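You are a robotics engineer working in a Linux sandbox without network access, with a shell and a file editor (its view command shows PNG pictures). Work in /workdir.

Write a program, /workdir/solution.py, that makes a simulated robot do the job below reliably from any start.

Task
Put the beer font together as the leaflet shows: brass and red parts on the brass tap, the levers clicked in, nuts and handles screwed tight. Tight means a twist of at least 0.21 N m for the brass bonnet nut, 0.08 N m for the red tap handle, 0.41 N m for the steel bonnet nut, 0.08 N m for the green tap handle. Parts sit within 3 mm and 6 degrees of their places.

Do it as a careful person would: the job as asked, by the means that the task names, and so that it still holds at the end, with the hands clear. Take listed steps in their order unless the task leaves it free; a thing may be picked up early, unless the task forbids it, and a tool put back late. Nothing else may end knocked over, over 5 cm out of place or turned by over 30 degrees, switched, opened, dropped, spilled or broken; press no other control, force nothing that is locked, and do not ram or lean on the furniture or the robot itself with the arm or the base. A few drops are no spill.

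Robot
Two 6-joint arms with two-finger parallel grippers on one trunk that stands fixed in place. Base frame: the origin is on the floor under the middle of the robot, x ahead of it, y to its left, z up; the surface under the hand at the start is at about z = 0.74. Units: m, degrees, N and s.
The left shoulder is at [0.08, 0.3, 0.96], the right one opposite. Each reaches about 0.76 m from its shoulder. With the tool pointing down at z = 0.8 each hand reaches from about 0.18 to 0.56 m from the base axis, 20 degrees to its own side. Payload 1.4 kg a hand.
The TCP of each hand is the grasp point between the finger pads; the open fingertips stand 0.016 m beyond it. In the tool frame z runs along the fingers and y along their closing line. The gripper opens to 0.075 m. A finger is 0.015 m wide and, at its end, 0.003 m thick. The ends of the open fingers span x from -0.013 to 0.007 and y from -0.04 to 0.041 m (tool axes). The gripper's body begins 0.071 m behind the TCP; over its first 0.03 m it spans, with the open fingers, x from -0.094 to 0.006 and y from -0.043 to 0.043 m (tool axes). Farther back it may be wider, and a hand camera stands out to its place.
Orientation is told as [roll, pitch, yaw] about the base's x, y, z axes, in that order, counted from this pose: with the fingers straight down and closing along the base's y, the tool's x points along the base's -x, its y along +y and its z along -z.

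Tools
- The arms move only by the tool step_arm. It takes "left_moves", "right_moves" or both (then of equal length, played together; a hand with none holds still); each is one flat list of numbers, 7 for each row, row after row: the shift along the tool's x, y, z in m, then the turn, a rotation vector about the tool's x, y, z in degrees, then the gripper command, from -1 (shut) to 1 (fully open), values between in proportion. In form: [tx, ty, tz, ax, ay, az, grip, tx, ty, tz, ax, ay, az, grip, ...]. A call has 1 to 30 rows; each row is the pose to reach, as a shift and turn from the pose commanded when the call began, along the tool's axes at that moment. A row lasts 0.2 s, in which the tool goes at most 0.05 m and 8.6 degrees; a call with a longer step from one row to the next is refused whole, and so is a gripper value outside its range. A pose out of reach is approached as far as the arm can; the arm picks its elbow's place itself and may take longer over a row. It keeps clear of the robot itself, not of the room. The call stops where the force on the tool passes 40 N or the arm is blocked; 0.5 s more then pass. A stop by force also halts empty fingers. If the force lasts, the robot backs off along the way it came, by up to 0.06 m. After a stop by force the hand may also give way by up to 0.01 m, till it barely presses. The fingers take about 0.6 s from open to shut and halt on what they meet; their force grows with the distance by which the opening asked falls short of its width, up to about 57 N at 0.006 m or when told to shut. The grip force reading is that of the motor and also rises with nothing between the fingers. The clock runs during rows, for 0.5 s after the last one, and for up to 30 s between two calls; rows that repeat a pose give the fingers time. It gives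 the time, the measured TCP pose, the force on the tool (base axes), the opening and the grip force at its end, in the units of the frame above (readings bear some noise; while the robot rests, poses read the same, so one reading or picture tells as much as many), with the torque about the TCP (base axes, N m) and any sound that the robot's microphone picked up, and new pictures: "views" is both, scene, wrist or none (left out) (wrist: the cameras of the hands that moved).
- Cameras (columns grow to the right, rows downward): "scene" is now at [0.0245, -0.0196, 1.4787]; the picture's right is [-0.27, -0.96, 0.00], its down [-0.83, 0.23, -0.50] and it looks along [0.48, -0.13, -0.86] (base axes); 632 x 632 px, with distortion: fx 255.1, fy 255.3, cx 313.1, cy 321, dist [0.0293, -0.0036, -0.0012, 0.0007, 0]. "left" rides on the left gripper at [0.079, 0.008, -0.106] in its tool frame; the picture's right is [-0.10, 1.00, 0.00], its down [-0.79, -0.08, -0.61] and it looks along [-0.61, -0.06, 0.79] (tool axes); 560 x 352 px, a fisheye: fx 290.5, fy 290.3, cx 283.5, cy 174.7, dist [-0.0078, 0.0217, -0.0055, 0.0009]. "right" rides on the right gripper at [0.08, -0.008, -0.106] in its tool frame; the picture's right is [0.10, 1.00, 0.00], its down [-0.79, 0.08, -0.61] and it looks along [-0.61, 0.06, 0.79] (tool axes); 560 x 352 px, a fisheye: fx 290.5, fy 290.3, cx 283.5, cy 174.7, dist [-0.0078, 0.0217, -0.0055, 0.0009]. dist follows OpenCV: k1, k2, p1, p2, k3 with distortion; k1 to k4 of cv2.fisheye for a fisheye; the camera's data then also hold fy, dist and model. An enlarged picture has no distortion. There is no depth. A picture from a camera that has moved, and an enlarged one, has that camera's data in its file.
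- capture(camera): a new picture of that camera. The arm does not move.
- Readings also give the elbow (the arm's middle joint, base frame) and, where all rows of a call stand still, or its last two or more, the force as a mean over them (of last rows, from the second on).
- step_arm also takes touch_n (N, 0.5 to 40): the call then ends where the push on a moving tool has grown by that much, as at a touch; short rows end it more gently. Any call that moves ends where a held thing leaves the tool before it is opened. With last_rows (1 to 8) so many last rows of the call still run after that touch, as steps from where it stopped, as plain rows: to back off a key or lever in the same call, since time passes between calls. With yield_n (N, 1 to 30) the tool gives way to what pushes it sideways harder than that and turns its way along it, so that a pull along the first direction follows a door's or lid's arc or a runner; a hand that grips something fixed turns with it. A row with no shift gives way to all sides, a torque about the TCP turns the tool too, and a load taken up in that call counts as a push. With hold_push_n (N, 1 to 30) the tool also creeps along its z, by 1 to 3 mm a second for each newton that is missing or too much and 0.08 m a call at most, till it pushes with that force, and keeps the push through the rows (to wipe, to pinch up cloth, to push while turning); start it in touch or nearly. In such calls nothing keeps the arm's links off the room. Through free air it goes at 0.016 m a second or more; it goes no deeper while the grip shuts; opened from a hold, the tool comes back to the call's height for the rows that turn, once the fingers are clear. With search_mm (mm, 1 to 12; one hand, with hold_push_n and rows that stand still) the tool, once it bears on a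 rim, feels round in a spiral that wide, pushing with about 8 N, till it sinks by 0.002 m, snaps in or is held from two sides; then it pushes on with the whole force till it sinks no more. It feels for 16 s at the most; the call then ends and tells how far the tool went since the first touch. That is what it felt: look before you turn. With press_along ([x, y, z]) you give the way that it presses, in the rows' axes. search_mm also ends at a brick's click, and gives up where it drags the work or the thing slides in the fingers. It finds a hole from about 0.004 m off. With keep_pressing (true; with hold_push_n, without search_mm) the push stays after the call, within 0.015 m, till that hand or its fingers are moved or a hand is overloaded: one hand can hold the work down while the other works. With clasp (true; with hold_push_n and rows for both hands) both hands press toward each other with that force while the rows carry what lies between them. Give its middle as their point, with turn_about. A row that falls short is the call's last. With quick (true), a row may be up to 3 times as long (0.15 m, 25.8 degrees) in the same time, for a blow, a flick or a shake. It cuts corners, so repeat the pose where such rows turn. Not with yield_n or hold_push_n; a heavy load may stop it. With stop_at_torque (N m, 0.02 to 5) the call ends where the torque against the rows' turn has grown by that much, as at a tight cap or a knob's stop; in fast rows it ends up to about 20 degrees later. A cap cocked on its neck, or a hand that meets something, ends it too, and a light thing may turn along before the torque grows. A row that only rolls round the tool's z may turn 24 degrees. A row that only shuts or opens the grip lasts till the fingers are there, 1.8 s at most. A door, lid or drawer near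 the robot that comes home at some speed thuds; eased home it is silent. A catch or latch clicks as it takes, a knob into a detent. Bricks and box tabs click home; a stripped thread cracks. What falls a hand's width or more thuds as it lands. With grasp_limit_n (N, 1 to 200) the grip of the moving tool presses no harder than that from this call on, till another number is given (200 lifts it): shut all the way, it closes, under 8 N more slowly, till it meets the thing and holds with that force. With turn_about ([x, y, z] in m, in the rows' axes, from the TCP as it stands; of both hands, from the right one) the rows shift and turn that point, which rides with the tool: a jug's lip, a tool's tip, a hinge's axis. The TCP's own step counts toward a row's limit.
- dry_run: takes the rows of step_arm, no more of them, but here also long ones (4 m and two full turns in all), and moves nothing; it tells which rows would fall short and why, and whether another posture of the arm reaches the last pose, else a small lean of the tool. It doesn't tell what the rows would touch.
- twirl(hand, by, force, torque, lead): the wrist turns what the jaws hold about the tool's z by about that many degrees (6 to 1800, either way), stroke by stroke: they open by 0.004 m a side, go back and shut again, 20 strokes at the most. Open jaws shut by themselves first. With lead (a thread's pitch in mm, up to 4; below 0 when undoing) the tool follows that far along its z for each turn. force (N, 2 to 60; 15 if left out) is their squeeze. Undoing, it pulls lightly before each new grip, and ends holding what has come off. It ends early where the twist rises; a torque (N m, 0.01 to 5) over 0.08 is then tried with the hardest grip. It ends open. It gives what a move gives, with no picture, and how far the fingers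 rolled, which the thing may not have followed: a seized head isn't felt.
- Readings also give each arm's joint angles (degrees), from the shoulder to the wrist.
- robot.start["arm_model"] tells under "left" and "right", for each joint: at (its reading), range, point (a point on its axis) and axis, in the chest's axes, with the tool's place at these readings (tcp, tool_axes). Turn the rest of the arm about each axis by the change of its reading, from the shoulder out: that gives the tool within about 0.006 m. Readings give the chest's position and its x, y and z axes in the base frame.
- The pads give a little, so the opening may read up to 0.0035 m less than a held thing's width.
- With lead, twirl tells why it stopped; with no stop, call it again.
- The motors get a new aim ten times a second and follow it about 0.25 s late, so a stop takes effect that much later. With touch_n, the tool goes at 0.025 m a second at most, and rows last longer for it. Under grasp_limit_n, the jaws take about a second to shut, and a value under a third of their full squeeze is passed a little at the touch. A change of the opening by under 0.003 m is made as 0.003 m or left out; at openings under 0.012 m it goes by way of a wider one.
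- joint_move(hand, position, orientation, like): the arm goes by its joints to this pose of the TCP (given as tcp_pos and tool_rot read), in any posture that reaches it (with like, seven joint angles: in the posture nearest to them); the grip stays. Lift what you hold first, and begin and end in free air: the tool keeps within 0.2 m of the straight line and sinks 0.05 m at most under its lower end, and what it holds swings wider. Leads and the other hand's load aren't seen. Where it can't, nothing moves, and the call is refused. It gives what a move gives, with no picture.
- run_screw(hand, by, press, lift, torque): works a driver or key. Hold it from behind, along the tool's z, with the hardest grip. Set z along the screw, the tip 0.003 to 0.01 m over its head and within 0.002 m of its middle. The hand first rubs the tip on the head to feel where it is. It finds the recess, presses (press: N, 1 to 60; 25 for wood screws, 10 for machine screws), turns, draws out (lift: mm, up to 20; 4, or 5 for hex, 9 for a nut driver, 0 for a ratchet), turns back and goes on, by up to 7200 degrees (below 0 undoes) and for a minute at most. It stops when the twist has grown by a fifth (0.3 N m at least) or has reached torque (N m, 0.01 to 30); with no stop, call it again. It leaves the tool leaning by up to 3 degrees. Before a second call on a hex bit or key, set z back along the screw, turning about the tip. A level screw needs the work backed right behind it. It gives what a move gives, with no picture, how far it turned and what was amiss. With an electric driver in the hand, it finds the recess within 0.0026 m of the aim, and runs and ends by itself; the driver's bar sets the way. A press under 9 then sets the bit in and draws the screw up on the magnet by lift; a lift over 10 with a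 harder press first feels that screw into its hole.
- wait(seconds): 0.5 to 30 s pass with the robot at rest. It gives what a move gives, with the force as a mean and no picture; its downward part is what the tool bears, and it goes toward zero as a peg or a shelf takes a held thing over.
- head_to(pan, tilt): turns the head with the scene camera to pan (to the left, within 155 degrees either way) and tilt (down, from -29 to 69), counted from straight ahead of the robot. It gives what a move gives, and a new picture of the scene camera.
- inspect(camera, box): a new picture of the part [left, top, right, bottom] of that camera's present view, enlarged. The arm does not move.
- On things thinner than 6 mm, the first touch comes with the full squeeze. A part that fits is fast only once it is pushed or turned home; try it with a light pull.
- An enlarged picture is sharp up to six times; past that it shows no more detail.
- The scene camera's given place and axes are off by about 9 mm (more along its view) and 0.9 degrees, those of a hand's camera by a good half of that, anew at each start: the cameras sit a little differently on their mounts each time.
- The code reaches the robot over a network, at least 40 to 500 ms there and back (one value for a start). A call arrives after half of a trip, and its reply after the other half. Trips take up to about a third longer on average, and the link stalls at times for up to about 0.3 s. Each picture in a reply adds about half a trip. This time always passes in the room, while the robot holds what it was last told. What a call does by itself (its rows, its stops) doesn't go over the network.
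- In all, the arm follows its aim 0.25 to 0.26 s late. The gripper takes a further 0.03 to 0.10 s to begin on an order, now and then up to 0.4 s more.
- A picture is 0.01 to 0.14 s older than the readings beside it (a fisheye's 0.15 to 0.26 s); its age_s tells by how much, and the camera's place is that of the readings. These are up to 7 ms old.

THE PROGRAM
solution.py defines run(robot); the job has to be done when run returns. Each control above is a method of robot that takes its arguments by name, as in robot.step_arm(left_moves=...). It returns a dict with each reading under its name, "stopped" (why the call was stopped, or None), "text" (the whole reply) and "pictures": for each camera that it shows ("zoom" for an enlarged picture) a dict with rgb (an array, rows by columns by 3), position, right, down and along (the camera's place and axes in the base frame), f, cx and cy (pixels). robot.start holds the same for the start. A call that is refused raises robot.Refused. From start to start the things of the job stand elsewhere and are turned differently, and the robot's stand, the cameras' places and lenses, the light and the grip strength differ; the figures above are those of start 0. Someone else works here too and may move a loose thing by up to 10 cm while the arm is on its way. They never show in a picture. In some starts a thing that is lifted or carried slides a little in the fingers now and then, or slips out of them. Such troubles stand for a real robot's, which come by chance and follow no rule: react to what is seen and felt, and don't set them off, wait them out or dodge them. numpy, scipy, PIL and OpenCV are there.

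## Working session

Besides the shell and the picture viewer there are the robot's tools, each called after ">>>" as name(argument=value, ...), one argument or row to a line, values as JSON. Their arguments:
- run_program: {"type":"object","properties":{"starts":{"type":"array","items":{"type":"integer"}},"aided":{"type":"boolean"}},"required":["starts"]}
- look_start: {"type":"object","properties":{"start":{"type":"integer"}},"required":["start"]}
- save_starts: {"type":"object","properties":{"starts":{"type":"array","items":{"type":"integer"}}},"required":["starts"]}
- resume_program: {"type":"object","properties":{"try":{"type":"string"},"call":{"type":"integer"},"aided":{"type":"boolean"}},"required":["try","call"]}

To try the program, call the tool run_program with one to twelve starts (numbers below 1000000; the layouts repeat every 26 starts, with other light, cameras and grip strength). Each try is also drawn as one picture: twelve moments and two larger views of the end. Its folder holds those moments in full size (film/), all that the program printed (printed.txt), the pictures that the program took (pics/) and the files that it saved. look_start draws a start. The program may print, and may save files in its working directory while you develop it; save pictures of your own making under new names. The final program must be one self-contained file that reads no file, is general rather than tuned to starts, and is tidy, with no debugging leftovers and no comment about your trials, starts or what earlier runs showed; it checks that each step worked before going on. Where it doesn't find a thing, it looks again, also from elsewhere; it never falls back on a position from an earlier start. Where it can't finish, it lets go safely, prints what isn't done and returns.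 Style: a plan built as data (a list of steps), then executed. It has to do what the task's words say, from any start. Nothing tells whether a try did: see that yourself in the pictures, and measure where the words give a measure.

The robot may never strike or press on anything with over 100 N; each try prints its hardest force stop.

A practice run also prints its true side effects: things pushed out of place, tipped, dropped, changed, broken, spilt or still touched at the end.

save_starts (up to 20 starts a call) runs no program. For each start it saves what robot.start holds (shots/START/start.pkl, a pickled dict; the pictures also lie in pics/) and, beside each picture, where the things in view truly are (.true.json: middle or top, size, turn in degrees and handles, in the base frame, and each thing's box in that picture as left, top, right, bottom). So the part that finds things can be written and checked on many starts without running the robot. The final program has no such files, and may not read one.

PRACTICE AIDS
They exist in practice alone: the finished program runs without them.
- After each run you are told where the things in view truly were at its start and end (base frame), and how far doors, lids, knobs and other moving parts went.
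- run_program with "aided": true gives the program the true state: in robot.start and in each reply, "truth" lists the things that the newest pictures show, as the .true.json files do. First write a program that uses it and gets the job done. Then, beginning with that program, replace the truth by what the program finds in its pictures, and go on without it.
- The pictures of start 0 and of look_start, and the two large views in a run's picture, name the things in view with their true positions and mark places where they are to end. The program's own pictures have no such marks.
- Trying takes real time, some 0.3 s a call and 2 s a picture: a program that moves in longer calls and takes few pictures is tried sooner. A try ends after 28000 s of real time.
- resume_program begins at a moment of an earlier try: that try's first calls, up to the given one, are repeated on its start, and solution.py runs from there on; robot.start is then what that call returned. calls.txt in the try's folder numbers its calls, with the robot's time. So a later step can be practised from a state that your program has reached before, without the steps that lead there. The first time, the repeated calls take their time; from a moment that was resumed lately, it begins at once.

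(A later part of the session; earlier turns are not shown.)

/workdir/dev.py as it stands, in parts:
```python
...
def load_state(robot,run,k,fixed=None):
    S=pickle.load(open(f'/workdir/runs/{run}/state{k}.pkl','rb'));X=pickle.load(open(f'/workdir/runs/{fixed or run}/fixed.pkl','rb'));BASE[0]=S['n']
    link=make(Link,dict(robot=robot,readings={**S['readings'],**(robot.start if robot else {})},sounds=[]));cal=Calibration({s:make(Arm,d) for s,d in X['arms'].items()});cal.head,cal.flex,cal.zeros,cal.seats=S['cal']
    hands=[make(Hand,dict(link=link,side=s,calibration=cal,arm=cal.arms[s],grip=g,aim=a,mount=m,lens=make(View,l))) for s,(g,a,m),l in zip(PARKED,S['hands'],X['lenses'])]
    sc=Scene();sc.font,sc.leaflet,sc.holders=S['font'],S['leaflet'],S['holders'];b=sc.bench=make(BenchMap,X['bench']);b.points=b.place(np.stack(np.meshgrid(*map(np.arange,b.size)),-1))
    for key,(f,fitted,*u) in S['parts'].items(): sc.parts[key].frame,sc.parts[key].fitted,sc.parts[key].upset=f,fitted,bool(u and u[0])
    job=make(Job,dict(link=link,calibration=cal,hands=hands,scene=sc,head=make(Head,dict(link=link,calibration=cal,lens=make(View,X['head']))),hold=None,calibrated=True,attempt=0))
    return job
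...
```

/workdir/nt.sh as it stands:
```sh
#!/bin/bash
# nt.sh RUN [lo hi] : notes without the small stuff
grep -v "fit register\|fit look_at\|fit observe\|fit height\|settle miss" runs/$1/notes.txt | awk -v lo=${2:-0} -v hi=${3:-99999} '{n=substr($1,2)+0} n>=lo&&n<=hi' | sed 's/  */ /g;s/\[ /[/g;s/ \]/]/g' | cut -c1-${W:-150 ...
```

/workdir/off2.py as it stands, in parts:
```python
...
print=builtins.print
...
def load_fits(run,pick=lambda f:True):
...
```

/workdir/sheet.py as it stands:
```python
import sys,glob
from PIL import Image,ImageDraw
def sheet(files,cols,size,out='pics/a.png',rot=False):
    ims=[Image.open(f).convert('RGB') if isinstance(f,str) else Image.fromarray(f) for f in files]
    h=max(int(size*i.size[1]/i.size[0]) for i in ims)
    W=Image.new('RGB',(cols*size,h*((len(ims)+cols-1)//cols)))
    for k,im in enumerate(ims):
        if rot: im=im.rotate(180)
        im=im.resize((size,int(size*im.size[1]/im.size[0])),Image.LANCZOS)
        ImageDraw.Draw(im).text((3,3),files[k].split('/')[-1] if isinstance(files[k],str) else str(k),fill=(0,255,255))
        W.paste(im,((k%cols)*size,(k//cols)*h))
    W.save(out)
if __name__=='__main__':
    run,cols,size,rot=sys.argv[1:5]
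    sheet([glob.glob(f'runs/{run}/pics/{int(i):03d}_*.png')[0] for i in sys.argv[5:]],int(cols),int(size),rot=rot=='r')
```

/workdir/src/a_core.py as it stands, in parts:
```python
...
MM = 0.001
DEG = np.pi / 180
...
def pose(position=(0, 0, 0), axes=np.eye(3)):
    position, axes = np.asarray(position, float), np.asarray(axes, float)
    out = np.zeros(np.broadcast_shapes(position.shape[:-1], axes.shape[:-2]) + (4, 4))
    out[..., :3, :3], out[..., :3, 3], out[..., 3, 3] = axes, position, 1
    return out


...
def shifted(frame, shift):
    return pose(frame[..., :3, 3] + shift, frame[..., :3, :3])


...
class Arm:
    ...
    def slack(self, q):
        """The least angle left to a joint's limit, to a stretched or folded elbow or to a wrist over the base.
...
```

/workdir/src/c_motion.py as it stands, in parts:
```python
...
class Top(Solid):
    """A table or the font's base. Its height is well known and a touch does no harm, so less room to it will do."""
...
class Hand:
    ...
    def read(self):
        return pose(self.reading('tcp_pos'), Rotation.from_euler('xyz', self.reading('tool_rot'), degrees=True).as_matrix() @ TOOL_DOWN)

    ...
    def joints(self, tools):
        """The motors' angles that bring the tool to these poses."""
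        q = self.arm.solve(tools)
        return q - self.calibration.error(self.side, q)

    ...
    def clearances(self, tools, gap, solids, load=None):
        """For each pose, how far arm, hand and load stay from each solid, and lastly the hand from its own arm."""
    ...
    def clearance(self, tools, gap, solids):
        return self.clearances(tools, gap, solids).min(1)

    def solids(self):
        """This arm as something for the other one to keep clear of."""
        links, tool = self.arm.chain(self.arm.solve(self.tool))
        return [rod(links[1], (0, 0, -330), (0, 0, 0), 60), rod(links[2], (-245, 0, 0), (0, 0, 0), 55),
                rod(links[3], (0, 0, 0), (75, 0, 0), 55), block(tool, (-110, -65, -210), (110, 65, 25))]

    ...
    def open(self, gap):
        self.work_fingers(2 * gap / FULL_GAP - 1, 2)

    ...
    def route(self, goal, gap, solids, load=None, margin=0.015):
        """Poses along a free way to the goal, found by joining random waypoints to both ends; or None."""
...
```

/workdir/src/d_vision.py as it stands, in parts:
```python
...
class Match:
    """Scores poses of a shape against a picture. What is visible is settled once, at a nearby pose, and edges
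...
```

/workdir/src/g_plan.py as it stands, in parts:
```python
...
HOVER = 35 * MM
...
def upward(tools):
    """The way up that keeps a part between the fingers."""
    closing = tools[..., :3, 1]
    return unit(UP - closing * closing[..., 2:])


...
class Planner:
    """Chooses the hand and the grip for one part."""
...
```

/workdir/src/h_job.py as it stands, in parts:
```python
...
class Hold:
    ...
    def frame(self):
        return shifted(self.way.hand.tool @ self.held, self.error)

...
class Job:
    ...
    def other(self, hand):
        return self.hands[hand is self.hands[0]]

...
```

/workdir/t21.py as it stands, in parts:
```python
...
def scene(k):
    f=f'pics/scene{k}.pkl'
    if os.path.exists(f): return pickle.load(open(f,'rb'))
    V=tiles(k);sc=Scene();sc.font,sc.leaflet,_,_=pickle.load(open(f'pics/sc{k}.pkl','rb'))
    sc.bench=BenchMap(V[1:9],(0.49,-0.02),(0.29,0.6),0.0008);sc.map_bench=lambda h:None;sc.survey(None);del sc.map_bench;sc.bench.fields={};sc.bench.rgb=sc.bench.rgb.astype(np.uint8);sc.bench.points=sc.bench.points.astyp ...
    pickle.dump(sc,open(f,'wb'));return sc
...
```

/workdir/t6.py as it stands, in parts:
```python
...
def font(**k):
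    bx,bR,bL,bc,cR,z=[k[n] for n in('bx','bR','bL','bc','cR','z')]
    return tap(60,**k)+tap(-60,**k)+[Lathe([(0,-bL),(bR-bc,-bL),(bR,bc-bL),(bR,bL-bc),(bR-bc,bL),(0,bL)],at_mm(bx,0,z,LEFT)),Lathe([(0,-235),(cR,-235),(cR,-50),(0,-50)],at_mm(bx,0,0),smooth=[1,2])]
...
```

>>> run_program(
  starts=[17,18,20,21],
  aided=true,
)

```text
start 17: the program ran to its end; ended at 2082 s after 1001 calls; force stops 0; side effects: none; picture: runs/048_start17/film.png
truly, at the start (base frame, m): white bearing ring middle [0.39, 0.285, 0.767], turned 90.0 degrees; brass collar middle [0.342, 0.316, 0.745], turned -54.0 degrees; red beer badge middle [0.473, 0.303, 0.797], turned -84.0 degrees; white bearing ring middle [0.384, -0.301, 0.767], turned 106.0 degrees; steel collar middle [0.406, -0.234, 0.75], turned 101.0 degrees; green beer badge middle [0.556, -0.374, 0.797], turned -86.0 degrees; brass tap lever middle [0.578, 0.272, 0.746], turned 23.0 degrees; brass bonnet nut middle [0.657, 0.165, 0.749], turned -82.0 degrees; red tap handle middle [0.395, 0.42, 0.752], turned -44.0 degrees; steel tap lever middle [0.438, -0.376, 0.746], turned -83.0 degrees; steel bonnet nut middle [0.375, -0.043, 0.749], turned 91.0 degrees; green tap handle middle [0.539, -0.167, 0.752], turned -28.0 degrees; steel parts holder middle [0.385, -0.306, 0.757], turned -74.0 degrees; brass parts holder middle [0.39, 0.28, 0.757], turned -90.0 degrees; red badge holder middle [0.47, 0.333, 0.755], turned -84.0 degrees; green badge holder middle [0.554, -0.344, 0.755], turned -86.0 degrees
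truly, at the end (base frame, m): brass collar middle [0.528, 0.072, 0.991], turned -73.0 degrees; red beer badge middle [0.612, 0.072, 1.017], turned -90.0 degrees; white bearing ring middle [0.528, -0.052, 0.978], turned -135.0 degrees; steel collar middle [0.528, -0.052, 0.991], turned 94.0 degrees; green beer badge middle [0.612, -0.052, 1.017], turned -90.0 degrees; brass bonnet nut middle [0.528, 0.072, 0.977], turned -57.0 degrees; red tap handle middle [0.528, 0.072, 1.044], turned 117.0 degrees; steel bonnet nut middle [0.528, -0.052, 0.977], turned 127.0 degrees; green tap handle middle [0.528, -0.052, 1.044], turned 129.0 degrees; brush strip middle [0.344, -0.612, 0.826], turned -90.0 degrees; brush strip middle [0.344, -0.664, 0.826], turned -90.0 degrees; folded teal t-shirt middle [0.257, 0.701, 0.79], turned -90.0 degrees; brush strip middle [0.344, -0.716, 0.826], turned -90.0 degrees; folded teal t-shirt middle [0.256, 0.696, 0.77], turned -89.0 degrees; folded teal t-shirt middle [0.261, 0.702, 0.75], turned -91.0 degrees; brush strip middle [0.344, -0.768, 0.826], turned -90.0 degrees
[378] PRINT The brass nut stood a twist of 0.50 N m.
[558] PRINT The red handle stood a twist of 0.30 N m.
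[798] PRINT The steel nut stood a twist of 0.67 N m.
[999] PRINT The green handle stood a twist of 0.36 N m.
[1001] PRINT The beer font is put together.

start 18: the program ran to its end; ended at 2605 s after 1097 calls; force stops 0; side effects: none; picture: runs/048_start18/film.png
truly, at the start (base frame, m): white bearing ring middle [0.392, 0.146, 0.767], turned 78.0 degrees; brass collar middle [0.564, 0.187, 0.745], turned 174.0 degrees; red beer badge middle [0.474, 0.162, 0.797], turned -90.0 degrees; white bearing ring middle [0.407, -0.348, 0.767], turned 95.0 degrees; steel collar middle [0.475, -0.538, 0.745], turned -24.0 degrees; green beer badge middle [0.56, -0.346, 0.797], turned -93.0 degrees; brass tap lever middle [0.557, 0.109, 0.746], turned 49.0 degrees; brass bonnet nut middle [0.654, 0.057, 0.749], turned 63.0 degrees; red tap handle middle [0.338, 0.319, 0.752], turned -33.0 degrees; steel tap lever middle [0.448, -0.289, 0.746], turned -39.0 degrees; steel bonnet nut middle [0.332, -0.371, 0.749], turned -98.0 degrees; green tap handle middle [0.434, -0.227, 0.752], turned 92.0 degrees; steel parts holder middle [0.407, -0.352, 0.757], turned -85.0 degrees; red badge holder middle [0.474, 0.192, 0.755], turned -90.0 degrees; brass parts holder middle [0.391, 0.141, 0.757], turned -102.0 degrees; green badge holder middle [0.561, -0.316, 0.755], turned -93.0 degrees
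truly, at the end (base frame, m): white bearing ring middle [0.528, -0.028, 0.978], turned 108.0 degrees; brass collar middle [0.528, -0.028, 0.991], turned -137.0 degrees; red beer badge middle [0.612, -0.028, 1.017], turned -90.0 degrees; white bearing ring middle [0.528, -0.152, 0.978], turned -176.0 degrees; steel collar middle [0.528, -0.152, 0.991], turned 87.0 degrees; green beer badge middle [0.612, -0.152, 1.017], turned -90.0 degrees; brass bonnet nut middle [0.528, -0.028, 0.977], turned -56.0 degrees; red tap handle middle [0.528, -0.028, 1.044], turned 96.0 degrees; steel tap lever middle [0.528, -0.152, 0.985], turned 104.0 degrees; steel bonnet nut middle [0.528, -0.152, 0.977], turned -45.0 degrees; green tap handle middle [0.528, -0.152, 1.044], turned -153.0 degrees; folded teal t-shirt middle [0.257, 0.601, 0.79], turned -90.0 degrees; folded teal t-shirt middle [0.256, 0.596, 0.77], turned -89.0 degrees; folded teal t-shirt middle [0.261, 0.602, 0.75], turned -91.0 degrees; brush strip middle [0.344, -0.712, 0.826], turned -90.0 degrees; brush strip middle [0.344, -0.764, 0.826], turned -90.0 degrees
[263] PRINT fit the brass nut: there is no free way
[275] PRINT fit the brass nut: there is no free way
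[286] PRINT fit the brass nut: there is no free way
[297] PRINT fit the brass nut: there is no free way
[308] PRINT fit the brass nut: there is no free way
[330] PRINT fit the brass nut: the arm did not get there: stopped in row 8 (left hand): the held thing left th
[332] PRINT fit the brass nut: it slipped from the fingers
[369] PRINT fit the brass nut: the arm did not get there: stopped in row 5 (left hand): the held thing left th
[371] PRINT fit the brass nut: it slipped from the fingers
[532] PRINT The brass nut stood a twist of 0.49 N m.
[708] PRINT The red handle stood a twist of 0.39 N m.
[722] PRINT fit the steel lever: the arm did not get there: stopped in row 8 (right hand): the held thing left
[724] PRINT fit the steel lever: it slipped from the fingers
[937] PRINT The steel nut stood a twist of 0.75 N m.
[1094] PRINT The green handle stood a twist of 0.28 N m.
[1097] PRINT The beer font is put together.

start 20: the program ran to its end; ended at 1867 s after 907 calls; force stops 0; side effects: none; picture: runs/048_start20/film.png
truly, at the start (base frame, m): white bearing ring middle [0.439, 0.339, 0.767], turned 120.0 degrees; brass collar middle [0.412, 0.011, 0.745], turned -159.0 degrees; red beer badge middle [0.573, 0.238, 0.797], turned -127.0 degrees; white bearing ring middle [0.367, -0.25, 0.767], turned 94.0 degrees; steel collar middle [0.395, -0.126, 0.745], turned -37.0 degrees; green beer badge middle [0.497, -0.317, 0.797], turned -78.0 degrees; brass tap lever middle [0.385, 0.085, 0.746], turned -149.0 degrees; brass bonnet nut middle [0.58, 0.387, 0.749], turned -114.0 degrees; red tap handle middle [0.473, 0.234, 0.752], turned 110.0 degrees; steel tap lever middle [0.433, -0.293, 0.746], turned -177.0 degrees; steel bonnet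 nut middle [0.343, -0.028, 0.749], turned -98.0 degrees; green tap handle middle [0.528, -0.132, 0.756], turned 172.0 degrees; steel parts holder middle [0.367, -0.255, 0.757], turned -86.0 degrees; brass parts holder middle [0.441, 0.334, 0.757], turned -60.0 degrees; green badge holder middle [0.491, -0.288, 0.755], turned -78.0 degrees; red badge holder middle [0.591, 0.262, 0.755], turned -127.0 degrees
truly, at the end (base frame, m): white bearing ring middle [0.528, 0.072, 0.978], turned -175.0 degrees; brass collar middle [0.528, 0.072, 0.991], turned -180.0 degrees; red beer badge middle [0.612, 0.072, 1.017], turned -90.0 degrees; steel collar middle [0.528, -0.052, 0.991], turned 53.0 degrees; green beer badge middle [0.612, -0.052, 1.017], turned -90.0 degrees; brass tap lever middle [0.528, 0.072, 0.985], turned 166.0 degrees; brass bonnet nut middle [0.528, 0.072, 0.977], turned -102.0 degrees; red tap handle middle [0.528, 0.072, 1.044], turned 65.0 degrees; steel bonnet nut middle [0.528, -0.052, 0.977], turned -59.0 degrees; green tap handle middle [0.528, -0.052, 1.044], turned 103.0 degrees; brush strip middle [0.344, -0.612, 0.826], turned -90.0 degrees; brush strip middle [0.344, -0.664, 0.826], turned -90.0 degrees; folded teal t-shirt middle [0.257, 0.701, 0.79], turned -90.0 degrees; brush strip middle [0.344, -0.716, 0.826], turned -90.0 degrees; folded teal t-shirt middle [0.256, 0.696, 0.77], turned -89.0 degrees; folded teal t-shirt middle [0.261, 0.702, 0.75], turned -91.0 degrees
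[370] PRINT The brass nut stood a twist of 0.47 N m.
[516] PRINT The red handle stood a twist of 0.35 N m.
[721] PRINT The steel nut stood a twist of 0.73 N m.
[904] PRINT The green handle stood a twist of 0.28 N m.
[907] PRINT The beer font is put together.

start 21: the program ran to its end; ended at 2557 s after 1124 calls; force stops 1, the hardest at 40 N; side effects: none; picture: runs/048_start21/film.png
truly, at the start (base frame, m): white bearing ring middle [0.352, 0.29, 0.767], turned 115.0 degrees; brass collar middle [0.534, 0.222, 0.745], turned 119.0 degrees; red beer badge middle [0.459, 0.146, 0.797], turned -84.0 degrees; white bearing ring middle [0.332, -0.34, 0.767], turned 91.0 degrees; steel collar middle [0.342, -0.205, 0.745], turned -10.0 degrees; green beer badge middle [0.466, -0.366, 0.797], turned -69.0 degrees; brass tap lever middle [0.504, 0.308, 0.746], turned 81.0 degrees; brass bonnet nut middle [0.362, 0.149, 0.749], turned 98.0 degrees; red tap handle middle [0.324, -0.001, 0.752], turned -113.0 degrees; steel tap lever middle [0.378, -0.414, 0.746], turned 20.0 degrees; steel bonnet nut middle [0.499, -0.208, 0.749], turned 57.0 degrees; green tap handle middle [0.536, -0.311, 0.752], turned 153.0 degrees; brass parts holder middle [0.354, 0.285, 0.757], turned -65.0 degrees; green badge holder middle [0.455, -0.338, 0.755], turned -69.0 degrees; steel parts holder middle [0.332, -0.345, 0.757], turned -89.0 degrees; red badge holder middle [0.456, 0.176, 0.755], turned -84.0 degrees
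truly, at the end (base frame, m): white bearing ring middle [0.478, 0.022, 0.978], turned -179.0 degrees; brass collar middle [0.478, 0.022, 0.991], turned 147.0 degrees; red beer badge middle [0.562, 0.022, 1.017], turned -90.0 degrees; white bearing ring middle [0.478, -0.102, 0.978], turned -151.0 degrees; steel collar middle [0.478, -0.102, 0.991], turned 71.0 degrees; green beer badge middle [0.562, -0.102, 1.017], turned -91.0 degrees; brass tap lever middle [0.478, 0.022, 0.985], turned 164.0 degrees; brass bonnet nut middle [0.478, 0.022, 0.977], turned -172.0 degrees; red tap handle middle [0.478, 0.022, 1.044], turned 169.0 degrees; steel tap lever middle [0.478, -0.102, 0.985], turned -117.0 degrees; steel bonnet nut middle [0.478, -0.102, 0.977], turned 23.0 degrees; green tap handle middle [0.478, -0.102, 1.044], turned -112.0 degrees; brush strip middle [0.294, -0.662, 0.826], turned -90.0 degrees; brush strip middle [0.294, -0.714, 0.826], turned -90.0 degrees; folded teal t-shirt middle [0.207, 0.651, 0.79], turned -90.0 degrees; folded teal t-shirt middle [0.206, 0.646, 0.77], turned -89.0 degrees
[121] PRINT fit the red badge: the tap is not clearly in sight
[169] PRINT fit the red badge: the tap is not clearly in sight
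[192] PRINT fit the red badge: no hand can take it
[205] PRINT fit the red badge: the arm did not get there: stopped in row 16 (left hand): the force on the tool
[259] PRINT fit the red badge: the tap is not clearly in sight
[531] PRINT The brass nut stood a twist of 0.45 N m.
[682] PRINT The red handle stood a twist of 0.32 N m.
[938] PRINT The steel nut stood a twist of 0.69 N m.
[1121] PRINT The green handle stood a twist of 0.33 N m.
[1124] PRINT The beer font is put together.
```

```bash
cd /workdir; W=190 ./nt.sh 048_start18 235 385 | grep -v "fit spot\|    turn"; echo ------; grep -v "settle miss\|fit spot" runs/048_start21/notes.txt | awk '{n=substr($1,2)+0} n>=85&&n<=290' | sed 's/  */ /g;s/\[ /[/g;s/ \]/]/g' | cut -c1-170 | grep -v "fit observe"
```

```text
[237] spotter head -59 lean 90 side -0
[240] seen [-3.9 0.8 53.6] tilt [1. 0.5] err [-2. 1.1 2.3] F [0.4 0.2 0.1] gap 21.1 true [0.523, -0.027, 1.031] yaw 108.0 tilt 1
[244] seen [-1.3 0. 38.7] tilt [1.3 -0.6] err [-0.7 1.7 1.2] F [1.3 1.8 0.9] gap 21.1 true [0.526, -0.028, 1.017] yaw 109.0 tilt 0
[248] seen [0.5 -0.2 39.8] tilt [0.3 -0.2] err [-0.3 2.1 0.9] F [0.7 0.4 0.7] gap 21.1 true [0.528, -0.028, 1.018] yaw 108.0 tilt 1
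[252] seen [0.6 -0.7 31.9] tilt [-0.1 -0.1] err [-0.4 2. 1.] F [0.3 2.1 -0.4] gap 21.1 true [0.528, -0.029, 1.011] yaw 109.0 tilt 2
[256] seen [-0. -0.5 10.] tilt [-1. -0.4] err [-0.5 1.5 1.] F [1.1 1.7 0.4] gap 21.1 true [0.528, -0.028, 0.989] yaw 109.0 tilt 2
[261] on tap -0.1 (0.0) score 0.53 true [0.528, -0.028, 0.978] yaw 109.0 tilt 0
[261] STEP 5 fit the brass nut clock 496.7 cpu 97
[261] way brass nut left tap m 0.29 w 31 at [654.2 62.3 749.] take head -50 lean 47 side 0 leave head -30 lean 47 side 0
[263] PRINT fit the brass nut: there is no free way
[274] survey font [529. -86.1 741.3] 4 slev [3 3 0] srin [4 2 0] bnut [0 5 0] snut [4 1 0] bcol [-2 5 0] scol [7 3 0] bhan [-4 1 0] shan [5 2 0]
[274] STEP 5 fit the brass nut clock 524.8 cpu 137
[274] way brass nut left tap m 0.29 w 31 at [654.2 62.3 749.] take head -50 lean 47 side 0 leave head -30 lean 47 side 0
[275] PRINT fit the brass nut: there is no free way
[285] survey font [529. -86.1 741.3] 4 slev [3 3 0] srin [4 2 0] bnut [0 5 0] snut [4 1 0] bcol [-2 5 0] scol [7 3 0] bhan [-4 1 0] shan [5 2 0]
[285] STEP 5 fit the brass nut clock 560.4 cpu 173
[285] way brass nut left tap m 0.24 w 31 at [654.2 62.3 749.] take head -50 lean 47 side 0 leave head -30 lean 47 side 0
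[286] PRINT fit the brass nut: there is no free way
[296] survey font [529. -86.1 741.3] 4 slev [3 3 0] srin [4 2 0] bnut [0 5 0] snut [4 1 0] bcol [-2 5 0] scol [7 3 0] bhan [-4 1 0] shan [5 2 0]
[296] STEP 5 fit the brass nut clock 599.6 cpu 207
[296] way brass nut left tap m 0.26 w 31 at [654.2 62.3 749.] take head -50 lean 47 side 0 leave head -30 lean 47 side 0
[297] PRINT fit the brass nut: there is no free way
[307] survey font [529. -86.1 741.3] 4 slev [3 4 0] srin [4 2 0] bnut [0 5 0] snut [4 1 0] bcol [-2 5 0] scol [7 3 0] bhan [-4 1 0] shan [5 2 0]
[307] STEP 5 fit the brass nut clock 638.8 cpu 243
[307] way brass nut left tap m 0.27 w 31 at [654.2 62.3 749.] take head -50 lean 47 side 0 leave head -30 lean 47 side 0
[308] PRINT fit the brass nut: there is no free way
[318] survey font [529. -86.1 741.3] 4 slev [3 3 0] srin [4 2 0] bnut [0 5 0] snut [4 1 0] bcol [-2 5 0] scol [7 3 0] bhan [-4 1 0] shan [5 2 0]
[318] STEP 5 fit the brass nut clock 678.4 cpu 280
[318] way brass nut left tap m 0.22 w 31 at [654.2 62.2 749.] take head -40 lean 53 side 0 leave head -10 lean 53 side 0
[327] squeeze 30 gap 30.7 F [-0.7 -0.4 1.5] head -40 lean 53 side -0
[329] !! step_arm stopped in row 8 (left hand): the held thing left the tool; the commanded pose is now the measured one
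[330] PRINT fit the brass nut: the arm did not get there: stopped in row 8 (left hand): the held thing left the tool; the commanded pose is now the measured one
[330] STEP 5 fit the brass nut clock 743.7 cpu 285
[332] PRINT fit the brass nut: it slipped from the fingers
[345] loose brass nut head [646. 184.4 749.] t0 0.94 [640.2 182.7 756.] t90 0.66 [656.1 186.6 756.] t90 0.40 [632.3 180.3 749.] t0 0.31
[345] survey font [529. -86.1 741.3] 4 slev [3 4 0] srin [4 2 0] bnut [-2 5 0] snut [4 1 0] bcol [-2 5 0] scol [7 3 0] bhan [-4 1 0] shan [5 2 0]
[345] STEP 5 fit the brass nut clock 759.1 cpu 321
[348] spotter head 69 lean 77 side 1
[351] on tap -4.1 (-4.0) score 0.09 true [0.648, 0.179, 0.749] yaw 73.0 tilt 0
[358] way brass nut left tap m 1.08 w 31 at [646.8 185. 748.9] take head 40 lean 47 side 0 leave head -30 lean 47 side 0
[366] squeeze 30 gap 31.4 F [0.2 0. -0.3] head 40 lean 47 side 0
[368] !! step_arm stopped in row 5 (left hand): the held thing left the tool; the commanded pose is now the measured one
[369] PRINT fit the brass nut: the arm did not get there: stopped in row 5 (left hand): the held thing left the tool; the commanded pose is now the measured one
[369] STEP 5 fit the brass nut clock 861.9 cpu 336
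[371] PRINT fit the brass nut: it slipped from the fingers
[384] loose brass nut head [669.8 134.4 749.] t0 0.89 [662.9 133.1 756.] t90 0.66 [679.8 136.5 756.] t90 0.39 [654.1 131.1 749.] t0 0.32
[384] survey font [529. -86.1 741.3] 4 slev [3 3 0] srin [4 2 0] bnut [-1 5 0] snut [4 1 0] bcol [-2 5 0] scol [7 3 0] bhan [-4 1 0] shan [5 2 0]
[384] STEP 5 fit the brass nut clock 877.5 cpu 370
------
[93] survey font [473.7 -30.1 740.5] 4 bbad [-10 10 0] sbad [5 11 0] blev [-16 12 0] slev [6 5 0] brin [-15 7 0] srin [4 5 0] bnut [-10 7 0] snut [0 11 0] bcol [-13 12 0]
[93] STEP 1 fit the red badge clock 150.1 cpu 61
[93] way red badge right tap m 1.08 w 61 at [449.1 156. 797.4] take head 7 lean 66 side -15 leave head 2 lean 66 side -15
[102] squeeze 30 gap 60.7 F [0.1 0.3 -0.4] head 7 lean 66 side -15
[106] spotter head -80 lean 64 side -0
[109] fit register 0.80 d [-1.8 0.1 0.7] r [0. 0. -0.] 0.0s
[109] fit register 0.64 d [-0.3 0.3 -0.1] r [0. -0. -0.] 0.0s
[109] seen [-3.5 2.3 18.3] tilt [1. -0.4] err [-1.3 2.5 1.4] F [0.5 1.6 1.2] gap 60.7 true [0.559, 0.024, 1.052] yaw -90.0 tilt 1
[113] fit register 0.58 d [-3.2 -0.5 -0.1] r [0.1 0. -0.] 0.0s
[113] fit register 0.59 d [-0.2 0.3 -0.1] r [-0. 0. 0.] 0.1s
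[113] seen [-0.4 0.3 2.8] tilt [0.1 -0.3] err [-1.4 2.5 0.8] F [0.8 1.6 0.4] gap 60.7 true [0.561, 0.022, 1.036] yaw -90.0 tilt 0
[117] fit register 0.67 d [-2.8 -0.5 0.5] r [-0.1 -0. 0.] 0.0s
[117] fit register 0.58 d [-0.2 0.4 -0.1] r [0. -0. -0.] 0.0s
[117] seen [0.4 -0.3 -5.9] tilt [-0. -0.3] err [-1.7 2.5 0.1] F [1.1 1.4 -0.4] gap 60.7 true [0.562, 0.022, 1.028] yaw -90.0 tilt 0
[121] fit register 0.74 d [-3.3 -0.6 0.6] r [0.1 0. -0.] 0.0s
[121] PRINT fit the red badge: the tap is not clearly in sight
[122] STEP 1 fit the red badge clock 252.1 cpu 66
[126] spotter head -69 lean 76 side -1
[129] fit register 0.78 d [-3.2 -0.2 1.] r [0.1 0. -0.] 0.1s
[129] fit register 0.58 d [0.9 -2.3 0.3] r [0.2 -0.4 0.1] 0.1s
[129] seen [-1. -1.3 17.1] tilt [0.5 0.1] err [-0.9 2.4 1.] F [-1. 0. 0.2] gap 60.7 true [0.561, 0.021, 1.051] yaw -91.0 tilt 1
[133] fit register 0.67 d [-2.4 -0.1 0.1] r [-0. -0. 0.] 0.0s
[133] fit register 0.58 d [0.5 -1.3 0.1] r [0.2 -0.5 0.1] 0.0s
[133] seen [0.4 0.5 2.1] tilt [-0.1 0.4] err [-1. 2.7 0.7] F [1.9 2.2 0.2] gap 60.7 true [0.562, 0.023, 1.036] yaw -91.0 tilt 1
[137] fit register 0.67 d [-2.4 -0.4 -0.2] r [0.1 0. -0.] 0.1s
[137] fit register 0.59 d [0.6 -1.3 0.1] r [0.2 -0.5 0.1] 0.0s
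[137] seen [0.5 0.2 -1.5] tilt [-0.3 0.1] err [-1. 2.3 1.2] F [1.8 1.5 2.2] gap 60.7 true [0.562, 0.022, 1.032] yaw -91.0 tilt 1
[141] fit register 0.66 d [-3. -0.3 0.4] r [-0.2 -0. 0.] 0.0s
[141] fit register 0.58 d [0.7 -1.5 0.] r [0.2 -0.5 0.1] 0.0s
[141] seen [0.7 0.6 -1.4] tilt [0.2 0.3] err [-0.6 1.1 1.3] F [-1.8 -1.6 -0.6] gap 60.7 true [0.563, 0.023, 1.032] yaw -91.0 tilt 1
[145] fit register 0.59 d [-2.5 -0.1 -0.1] r [0.2 0. -0.] 0.0s
[145] fit register 0.57 d [0.8 -2.3 0.] r [0.2 -0.4 0.1] 0.0s
[145] seen [-0.5 2.5 2.3] tilt [0.2 0.4] err [-1.2 2.6 0.7] F [0.3 1.8 -0.4] gap 60.7 true [0.561, 0.025, 1.036] yaw -91.0 tilt 1
[149] fit register 0.71 d [-2.7 -0.2 0.6] r [0. 0. -0.] 0.0s
[149] fit register 0.62 d [0.5 -1.9 0.1] r [0.2 -0.5 0.1] 0.1s
[149] seen [1.1 -1. 3.7] tilt [-0.1 0.] err [-1.2 2.5 0.6] F [0.5 1.4 0.2] gap 60.7 true [0.562, 0.021, 1.038] yaw -91.0 tilt 1
[153] fit register 0.71 d [-2.8 -0.5 0.4] r [0.1 0. -0.] 0.0s
[153] fit register 0.61 d [0.4 -1.6 -0.] r [0.1 -0.4 0.] 0.0s
[153] seen [-0.7 -0.6 3.1] tilt [-0. -0.1] err [-1.1 2.7 0.7] F [0.5 1.1 0.1] gap 60.7 true [0.561, 0.022, 1.037] yaw -91.0 tilt 1
[157] fit register 0.71 d [-2.6 -0.2 0.3] r [0.1 0. -0.] 0.1s
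[157] fit register 0.56 d [0.8 -1.6 0.1] r [0.2 -0.4 0.] 0.1s
[157] seen [-0.9 -0.4 4.1] tilt [0.1 -0.2] err [-1.1 2.6 0.8] F [0.9 1.7 -0.1] gap 60.7 true [0.561, 0.022, 1.038] yaw -91.0 tilt 1
[161] fit register 0.62 d [-2.4 -0.4 0.6] r [0.7 0.1 -0.1] 0.1s
[161] fit register 0.55 d [0.6 -2.2 -0.1] r [0.1 -0.4 0.] 0.0s
[161] seen [-0.1 -0.7 -1.9] tilt [-0.1 -0.4] err [-1.5 2.6 0.6] F [0.6 1.2 0.8] gap 60.7 true [0.561, 0.021, 1.032] yaw -91.0 tilt 1
[165] fit register 0.69 d [-3.4 -0.3 0.4] r [0.3 0. -0.] 0.0s
[165] fit register 0.53 d [0.9 -1.6 0.4] r [0.1 -0.2 0.] 0.0s
[165] seen [0.4 0.4 -3.8] tilt [0.5 -0.2] err [-0.6 1.3 1.1] F [-1.1 -1.1 -1.7] gap 60.7 true [0.562, 0.022, 1.03] yaw -90.0 tilt 0
[169] fit register 0.72 d [-2.3 -0.4 0.] r [0.1 0. -0.] 0.0s
[169] PRINT fit the red badge: the tap is not clearly in sight
[192] loose red badge head [465.8 161.9 765.6] t112 0.49 [482.4 157.8 765.4] t71 0.47 [483.7 173.6 761.3] t72 0.44 [303.4 38.1 742.9] t91 0.17
[192] survey font [473.7 -30.1 740.5] 4 bbad [7 16 -31] sbad [4 11 0] blev [-16 12 0] slev [6 5 0] brin [-15 7 0] srin [4 5 0] bnut [-10 7 0] snut [0 11 0] bcol [-13 12 0
[192] STEP 1 fit the red badge clock 368.0 cpu 123
[192] PRINT fit the red badge: no hand can take it
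[202] loose red badge head [465.7 161.9 765.6] t112 0.49 [483. 158.4 765.4] t70 0.47 [479.7 171.7 767.] t83 0.45 [287. 46.5 743.7] t90 0.16
[202] survey font [473.7 -30.1 740.5] 4 bbad [24 12 -32] sbad [5 11 0] blev [-16 12 0] slev [6 5 0] brin [-15 7 0] srin [4 5 0] bnut [-10 7 0] snut [0 11 0] bcol [-13 12 
[202] STEP 1 fit the red badge clock 368.0 cpu 168
[202] way red badge left tap m 0.37 w 61 at [483. 158.4 765.4] take head 103 lean 18 side 13 leave head 2 lean 72 side 48
[204] !! step_arm stopped in row 16 (left hand): the force on the tool passed its limit at 40 N (the readings are from after the stop); the commanded pose is now the meas
[205] PRINT fit the red badge: the arm did not get there: stopped in row 16 (left hand): the force on the tool passed its limit at 40 N (the readings are from after the s
[216] loose red badge head [464. 161.3 764.8] t115 0.43 [479.7 165.6 759.6] t72 0.40 [304.9 36.2 743.] t90 0.17 [286.7 46.3 743.7] t90 0.17
[216] survey font [473.7 -30.1 740.5] 4 bbad [-10 9 -1] sbad [4 11 0] blev [-15 12 0] slev [6 5 0] brin [-15 7 0] srin [4 5 0] bnut [-10 7 0] snut [0 11 0] bcol [-13 12 0
[216] STEP 1 fit the red badge clock 448.2 cpu 218
[216] way red badge right tap m 0.98 w 61 at [446.8 153.3 797.4] take head 7 lean 76 side -30 leave head 2 lean 74 side -30
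[227] squeeze 30 gap 60.7 F [-0.7 -0.7 0.2] head 7 lean 77 side -30
[231] spotter head -60 lean 77 side -1
[234] fit register 0.68 d [-2.1 -0.7 0.5] r [0.2 0.1 -0.] 0.0s
[234] fit register 0.68 d [1.4 -2. 0.1] r [0.2 -0.3 0.] 0.0s
[234] seen [0.7 1.8 11.1] tilt [0.6 0.] err [-0.4 1.9 0.5] F [1.4 0.9 0.3] gap 60.7 true [0.563, 0.024, 1.045] yaw -90.0 tilt 0
[238] fit register 0.61 d [-1.6 -0.5 0.3] r [0.3 0.1 -0.] 0.0s
[238] fit register 0.69 d [1.1 -2.2 0.1] r [0.3 -0.5 0.1] 0.0s
[238] seen [-0.5 0.4 4.] tilt [-0.2 -0.3] err [-1.3 2.4 0.5] F [1.5 1. -0.5] gap 60.7 true [0.561, 0.022, 1.038] yaw -91.0 tilt 1
[242] fit register 0.62 d [-2.1 -0.7 0.4] r [0. 0. -0.] 0.0s
[242] fit register 0.62 d [1.2 -2.3 0.5] r [0.2 -0.3 0.] 0.0s
[242] seen [0.2 0.6 -2.4] tilt [-0.4 -0.5] err [-2. 1.8 0.8] F [0. 0.8 0.7] gap 60.7 true [0.561, 0.022, 1.032] yaw -90.0 tilt 1
[246] fit register 0.56 d [-2.8 -0.7 0.4] r [-0. -0. 0.] 0.1s
[246] fit register 0.62 d [1.3 -2.1 0.4] r [0.1 -0.1 0.] 0.0s
[246] seen [0.4 0.6 -5.] tilt [0.2 -0.5] err [-1.7 0.5 0.] F [-0.8 -0.6 -1.1] gap 60.7 true [0.562, 0.022, 1.029] yaw -90.0 tilt 0
[250] fit register 0.69 d [-3.4 -0.9 0.2] r [0.3 0.1 0.] 0.0s
[250] fit register 0.59 d [1.3 -2.1 0.4] r [0.2 -0.3 0.] 0.0s
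[250] seen [0.3 0.9 -13.8] tilt [0.1 -0.8] err [-1.8 0.5 0.9] F [0.4 0.2 -1.2] gap 60.7 true [0.562, 0.022, 1.02] yaw -90.0 tilt 1
[255] fit register 0.70 d [-2.8 -0.8 -0.3] r [0.1 0. 0.] 0.0s
[255] fit register 0.61 d [1.4 -1.9 0.4] r [0.2 -0.3 0.] 0.0s
[255] seen [0.4 0.5 -17.4] tilt [-0.2 -0.5] err [-2.7 1.5 1.] F [-1.8 -0.6 -0.9] gap 60.7 true [0.562, 0.022, 1.017] yaw -90.0 tilt 1
[259] fit register 0.74 d [-4. -1. -0.] r [0. 0. -0.] 0.0s
[259] PRINT fit the red badge: the tap is not clearly in sight
[272] survey font [473.7 -30.1 740.5] 4 sbad [5 11 0] blev [-15 12 0] slev [6 5 0] brin [-15 7 0] srin [4 5 0] bnut [-10 7 0] snut [0 11 0] bcol [-13 12 0] scol [0 6 0] b
[272] STEP 1 fit the red badge clock 581.1 cpu 263
[276] spotter head -60 lean 64 side -1
[278] fit register 0.73 d [-2.9 -0.7 0.3] r [0.1 0. -0.] 0.1s
[279] fit register 0.62 d [1.5 -2.5 -0.5] r [0.1 -0.1 -0.] 0.1s
[279] fit height_on_tap 0.55 d [-0.1 0.2 -0.] r [0.1 0.3 0.] 0.3s
[279] fit height_on_tap 0.54 d [0.2 0. -1.9] r [-0.1 0. -0.] 0.3s
[279] fit height_on_tap 0.24 d [0.4 0.1 -0.4] r [-2.5 -1.9 0.] 0.3s
[279] fit height_on_tap 0.18 d [0. 0.1 -0.7] r [-0.1 0.4 0.] 0.3s
[279] fit height_on_tap 0.13 d [0.2 0.1 -0.7] r [-0.5 -0.5 0.] 0.3s
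[279] fit height_on_tap 0.09 d [0.2 0.1 -0.1] r [-0.1 -0.8 0.] 0.3s
[279] fit height_on_tap 0.07 d [0.2 0.2 -0.4] r [0. -1.3 -0.] 0.3s
[279] fit height_on_tap 0.06 d [0.2 0.1 0.1] r [0.1 -0.5 0.] 0.3s
[279] fit height_on_tap 0.05 d [0.1 0.2 -0.3] r [0. -0.6 -0.] 0.3s
[279] fit height_on_tap 0.08 d [-0. 0.2 -0.3] r [0.2 -0.9 0.] 0.3s
[279] fit height_on_tap 0.04 d [-0. 0.1 -0.3] r [0.8 -0.8 0.] 0.3s
[279] on tap -17.5 (-17.5) score 0.55 true [0.562, 0.022, 1.017] yaw -90.0 tilt 0
[279] STEP 2 fit the green badge clock 632.3 cpu 267
[279] way green badge right tap m 1.20 w 61 at [470.5 -355.4 797.4] take head 23 lean 50 side -0 leave head 2 lean 50 side 0
[289] squeeze 30 gap 60.7 F [-0.5 -0.9 0.2] head 23 lean 50 side -0
```

```bash
cd /workdir; cat runs/045_start20/printed.txt | cut -c1-150; awk '$1>=370 && $1<=470' runs/045_start20/calls.txt | awk '{printf "%s:%s ", $1,substr($4,1,4)}'; echo; ls runs/045_start20/pics | grep png | cut -d_ -f1 | awk '$1>360 && $1<500' | tr '\n' ' '; echo; W=170 ./nt.sh 048_start20 370 395
```

```text
The brass nut stood a twist of 0.43 N m.
fit the brass collar: the fingers did not close on it
fit the brass collar: the arm did not get there: stopped in row 3 (left hand): the force on the tool passed its limit at 43 N (the readings are from a
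fit the brass collar: the arm did not get there: stopped in row 3 (left hand): the force on the tool passed its limit at 40 N (the readings are from a
The red handle stood a twist of 0.31 N m.
The steel nut stood a twist of 0.74 N m.
The green handle stood a twist of 0.32 N m.
The beer font is put together.
370:step 371:step 372:wait 373:insp 374:step 375:wait 376:insp 377:step 378:step 379:join 380:step 381:step 382:step 383:step 384:insp 385:insp 386:insp 387:insp 388:insp 389:insp 390:insp 391:insp 392:insp 393:insp 394:step 395:step 396:step 397:wait 398:wait 399:insp 400:step 401:step 402:step 403:step 404:step 405:step 406:wait 407:insp 408:step 409:wait 410:insp 411:step 412:step 413:join 414:step 415:step 416:step 417:step 418:insp 419:insp 420:insp 421:insp 422:insp 423:insp 424:insp 425:insp 426:insp 427:insp 428:step 429:step 430:step 431:wait 432:wait 433:insp 434:step 435:step 436:step 437:step 438:step 439:step 440:wait 441:insp 442:step 443:wait 444:insp 445:step 446:step 447:step 448:step 449:step 450:step 451:step 452:wait 453:insp 454:insp 455:step 456:wait 457:insp 458:insp 459:step 460:wait 461:insp 462:insp 463:step 464:wait 465:insp 466:insp 467:step 468:step 469:wait 470:insp 
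379 380 385 394 395 396 397 398 399 400 401 402 403 410 417 420 429 430 431 432 433 434 435 436 437 438 445 453 457 465 466 467 468 469 470 471 472 473 474 481 489 492 
[370] on tap -8.3 (-8.0) score 0.59 true [0.528, 0.072, 0.977] yaw -102.0 tilt 0
[370] PRINT The brass nut stood a twist of 0.47 N m.
[370] STEP 7 fit the brass collar clock 699.6 cpu 108
[370] way brass collar left tap m 1.11 w 20 at [418.1 0.3 745.] take head -10 lean 40 side 0 leave head -30 lean 40 side 0
[376] fit spot_on_bench 0.65 d [-0. -2.3 0.8] r [0. 0. 0.] 0.1s
[379] squeeze 25 gap 19.9 F [0.2 0.4 0.5] head -10 lean 40 side 0
[383] spotter head 59 lean 90 side 1
[386] seen [0.8 -3. 50.1] tilt [0.2 -0.1] err [1.3 -3.7 2.6] F [2.1 -0.7 0.] gap 19.9 true [0.528, 0.069, 1.031] yaw -178.0 tilt 0
[390] seen [-0.2 0. 40.2] tilt [0.3 -0.2] err [1. -3.6 2.6] F [1.2 -0.7 0.8] gap 19.9 true [0.527, 0.072, 1.021] yaw -180.0 tilt 1
[394] seen [0.1 0.1 30.7] tilt [0.3 -0.7] err [1.2 -2.8 2.4] F [0.9 -1.4 0.3] gap 19.9 true [0.528, 0.072, 1.012] yaw -180.0 tilt 0
```

```bash
cd /workdir; python3 sheet.py 045_start20 4 300 n 385 410 417 420 445 453 457 465
```

```text
(no output)
```

View /workdir/pics/a.png

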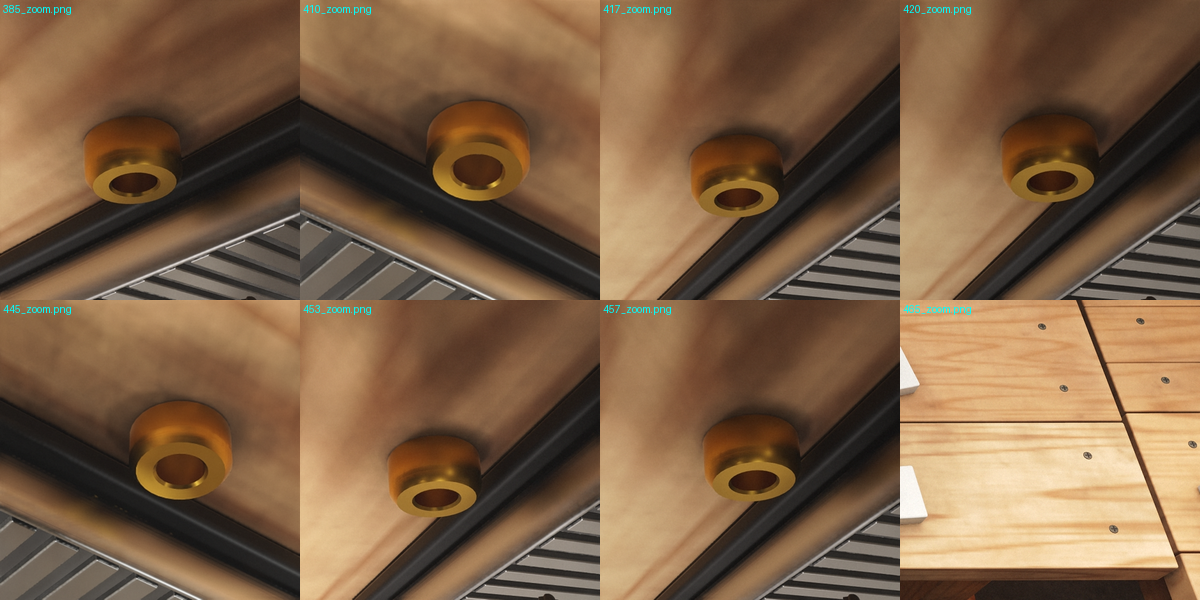

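```bash
cd /workdir; cat > t80.py <<'E'
exec(open('off2.py').read())
job=load_state(None if 0 else None,'048_start20',7) if 0 else None
class R: start={}
job=load_state(None,'048_start20',7)
part=job.scene.parts['collar','brass'];f0=part.frame.copy()
print(job.scene.font[:3,3],part.middle)
old=Top.room
def new(self,points,radii):
    over=abs((points-self.frame[:3,3])@self.frame[:3,:3])-self.half
    return np.maximum(over[...,:2].max(-1)-radii+2*MM,4*(over[...,2]-radii)+8*MM)
for name,fn in (('old',old),('new',new)):
    Top.room=fn
    for d in ([0,0,0],[-3,0,0],[2,0,0],[-6,0,0]):
        part.frame=shifted(f0,np.array(d)*MM)
        print(name,d,end=' ');Planner(job.hands,job.scene,part,0).way()
E
python3 t80.py
cat > t81.py <<'E'
exec(open('off2.py').read())
job=load_state(None,'048_start18',5)
part=job.scene.parts['nut','brass']
way=Planner(job.hands,job.scene,part,0).way();hand,grip=way.hand,way.grip
goal=shifted(way.source@grip.tool,HOVER*upward(way.source@grip.tool))
S=job.scene.solids()+job.other(hand).solids()
print('q now',hand.q/DEG,'goal',hand.joints(goal)/DEG,'slack',hand.slack(goal)/DEG,'limits',hand.arm.limits.T/DEG)
c=hand.clearances(goal[None],grip.opening,S)[0]
for k in np.argsort(c)[:5]: print(k,c[k]*1000,k<len(S) and (S[k].frame[:3,3]*1000,S[k].half*1000))
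for m in (15,7.5,4):
    t=time.time();w=hand.route(goal,grip.opening,S,None,m*MM);print(m,w is not None and len(w),time.time()-t)
for d in (20,45,90,140):
    g=goal@pose([0,0,-d*MM]);print(d,hand.clearance(g[None],grip.opening,S)*1000,hand.slack(g)/DEG,hand.joints(g)/DEG)
E
python3 t81.py
```

```text
[ 0.5 -0.   0.7] [0.4 0.  0.7]
old [0, 0, 0]   way brass collar left tap m 1.11 w 20 at [418.1   0.3 745. ] take head -10 lean 40 side 0 leave head -30 lean 40 side 0
old [-3, 0, 0]   way brass collar left tap m 1.11 w 20 at [415.1   0.3 745. ] take head -20 lean 40 side 0 leave head -30 lean 40 side 0
old [2, 0, 0]   way brass collar left tap m 1.11 w 20 at [420.1   0.3 745. ] take head -0 lean 40 side 0 leave head -30 lean 40 side 0
old [-6, 0, 0]   way brass collar left tap m 1.11 w 20 at [412.1   0.3 745. ] take head -30 lean 40 side 0 leave head -30 lean 40 side 0
new [0, 0, 0]   way brass collar left tap m 1.09 w 20 at [418.1   0.3 745. ] take head -0 lean 47 side 0 leave head -50 lean 47 side 0
new [-3, 0, 0]   way brass collar left tap m 1.09 w 20 at [415.1   0.3 745. ] take head -10 lean 47 side 0 leave head -50 lean 47 side 0
new [2, 0, 0]   way brass collar left tap m 1.00 w 20 at [420.1   0.3 745. ] take head -0 lean 53 side 0 leave head -60 lean 53 side 0
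new [-6, 0, 0]   way brass collar left tap m 1.09 w 20 at [412.1   0.3 745. ] take head -20 lean 47 side 0 leave head -50 lean 47 side 0
  way brass nut left tap m 0.29 w 31 at [654.2  62.3 749. ] take head -50 lean 47 side 0 leave head -30 lean 47 side 0
q now [ 12.8   9.1 139.2 -59.9  43.2   0.4] goal [ 17.7  66.6  53.4  16.3  67.1 -23.5] slack 19.42238508831594 limits [[-148.  -88.    2.  -88.    2. -118.]
 [ 173.  118.  175.   88.  178.  118.]]
2 3.357729933629476 (array([615. , -85.2, 946.3]), array([ 32.,  32., 108.]))
54 4.632482949984931 (array([ 824. ,  -82.9, 1191.3]), array([105., 900., 450.]))
40 19.655396499359885 (array([654.2,  62.3, 749. ]), array([16., 16.,  9.]))
0 30.0 (array([615. , -85.2, 749.8]), array([41. , 41. ,  3.5]))
4 30.0 (array([542.7, -24. , 946.1]), array([12.8, 12.8, 39.6]))
15 False 2.7376160621643066
7.5 False 2.678380012512207
4 18 1.0401005744934082
20 [1.2] 25.935597438744864 [ 16.9  61.7  59.9  15.   66.5 -24.2]
45 [10.7] 32.58293092835615 [ 15.8  56.1  66.6  14.3  65.8 -25.1]
90 [30.] 41.757662898888945 [ 13.6  47.2  75.8  14.8  64.4 -26.9]
140 [30.] 48.906440381352205 [ 10.9  38.4  82.9  17.6  62.7 -29.2]
```

```bash
cd /workdir; cat > t82.py <<'E'
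exec(open('off2.py').read())
import sys
for run,lo,hi in (('048_start21',100,290),('043_start13',0,2000)):
    S=None;out=[]
    L=open(f'runs/{run}/notes.txt').read()
    F=load_fits(run,lambda f:f['who']=='register' and lo<=f['n']<=hi)
    for f in F:
        m=Match(f['views'][0],f['shape'],f['P'],1.5*MM,f['cover'])
        if m.weights.sum()<45: out.append('%d:%.0f/%.2f'%(f['n'],m.weights.sum(),f['s']))
    print(run,len(F),' '.join(out))
E
python3 t82.py; grep PRINT runs/043_start13/notes.txt | cut -c1-120
```

```text
048_start21 43 109:36/0.64 113:37/0.59 117:38/0.67 117:34/0.58 121:37/0.74 129:37/0.58 133:37/0.58 137:38/0.67 137:37/0.59 141:39/0.66 141:37/0.58 145:37/0.57 149:37/0.62 153:37/0.61 157:37/0.56 161:38/0.62 161:37/0.55 165:38/0.69 165:37/0.53 169:37/0.72 234:41/0.68 238:41/0.69 242:40/0.62 242:41/0.62 246:40/0.56 246:41/0.62 250:40/0.69 250:41/0.59 255:40/0.70 255:41/0.61 259:37/0.74 278:39/0.73 279:40/0.62
043_start13 0 
[100] PRINT fit the red badge: it is not where it was seen
[118] PRINT fit the red badge: it is not where it was seen
[134] PRINT fit the red badge: it is not where it was seen
[150] PRINT fit the red badge: it is not where it was seen
[166] PRINT fit the red badge: it is not where it was seen
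[208] PRINT fit the red badge: it is not found
[250] PRINT fit the red badge: it is not found
[266] PRINT fit the red badge: it is not where it was seen
[268] PRINT Not done: fit the red badge; fit the green badge; fit the brass lever; fit the brass tap's ring; fit the bra
```

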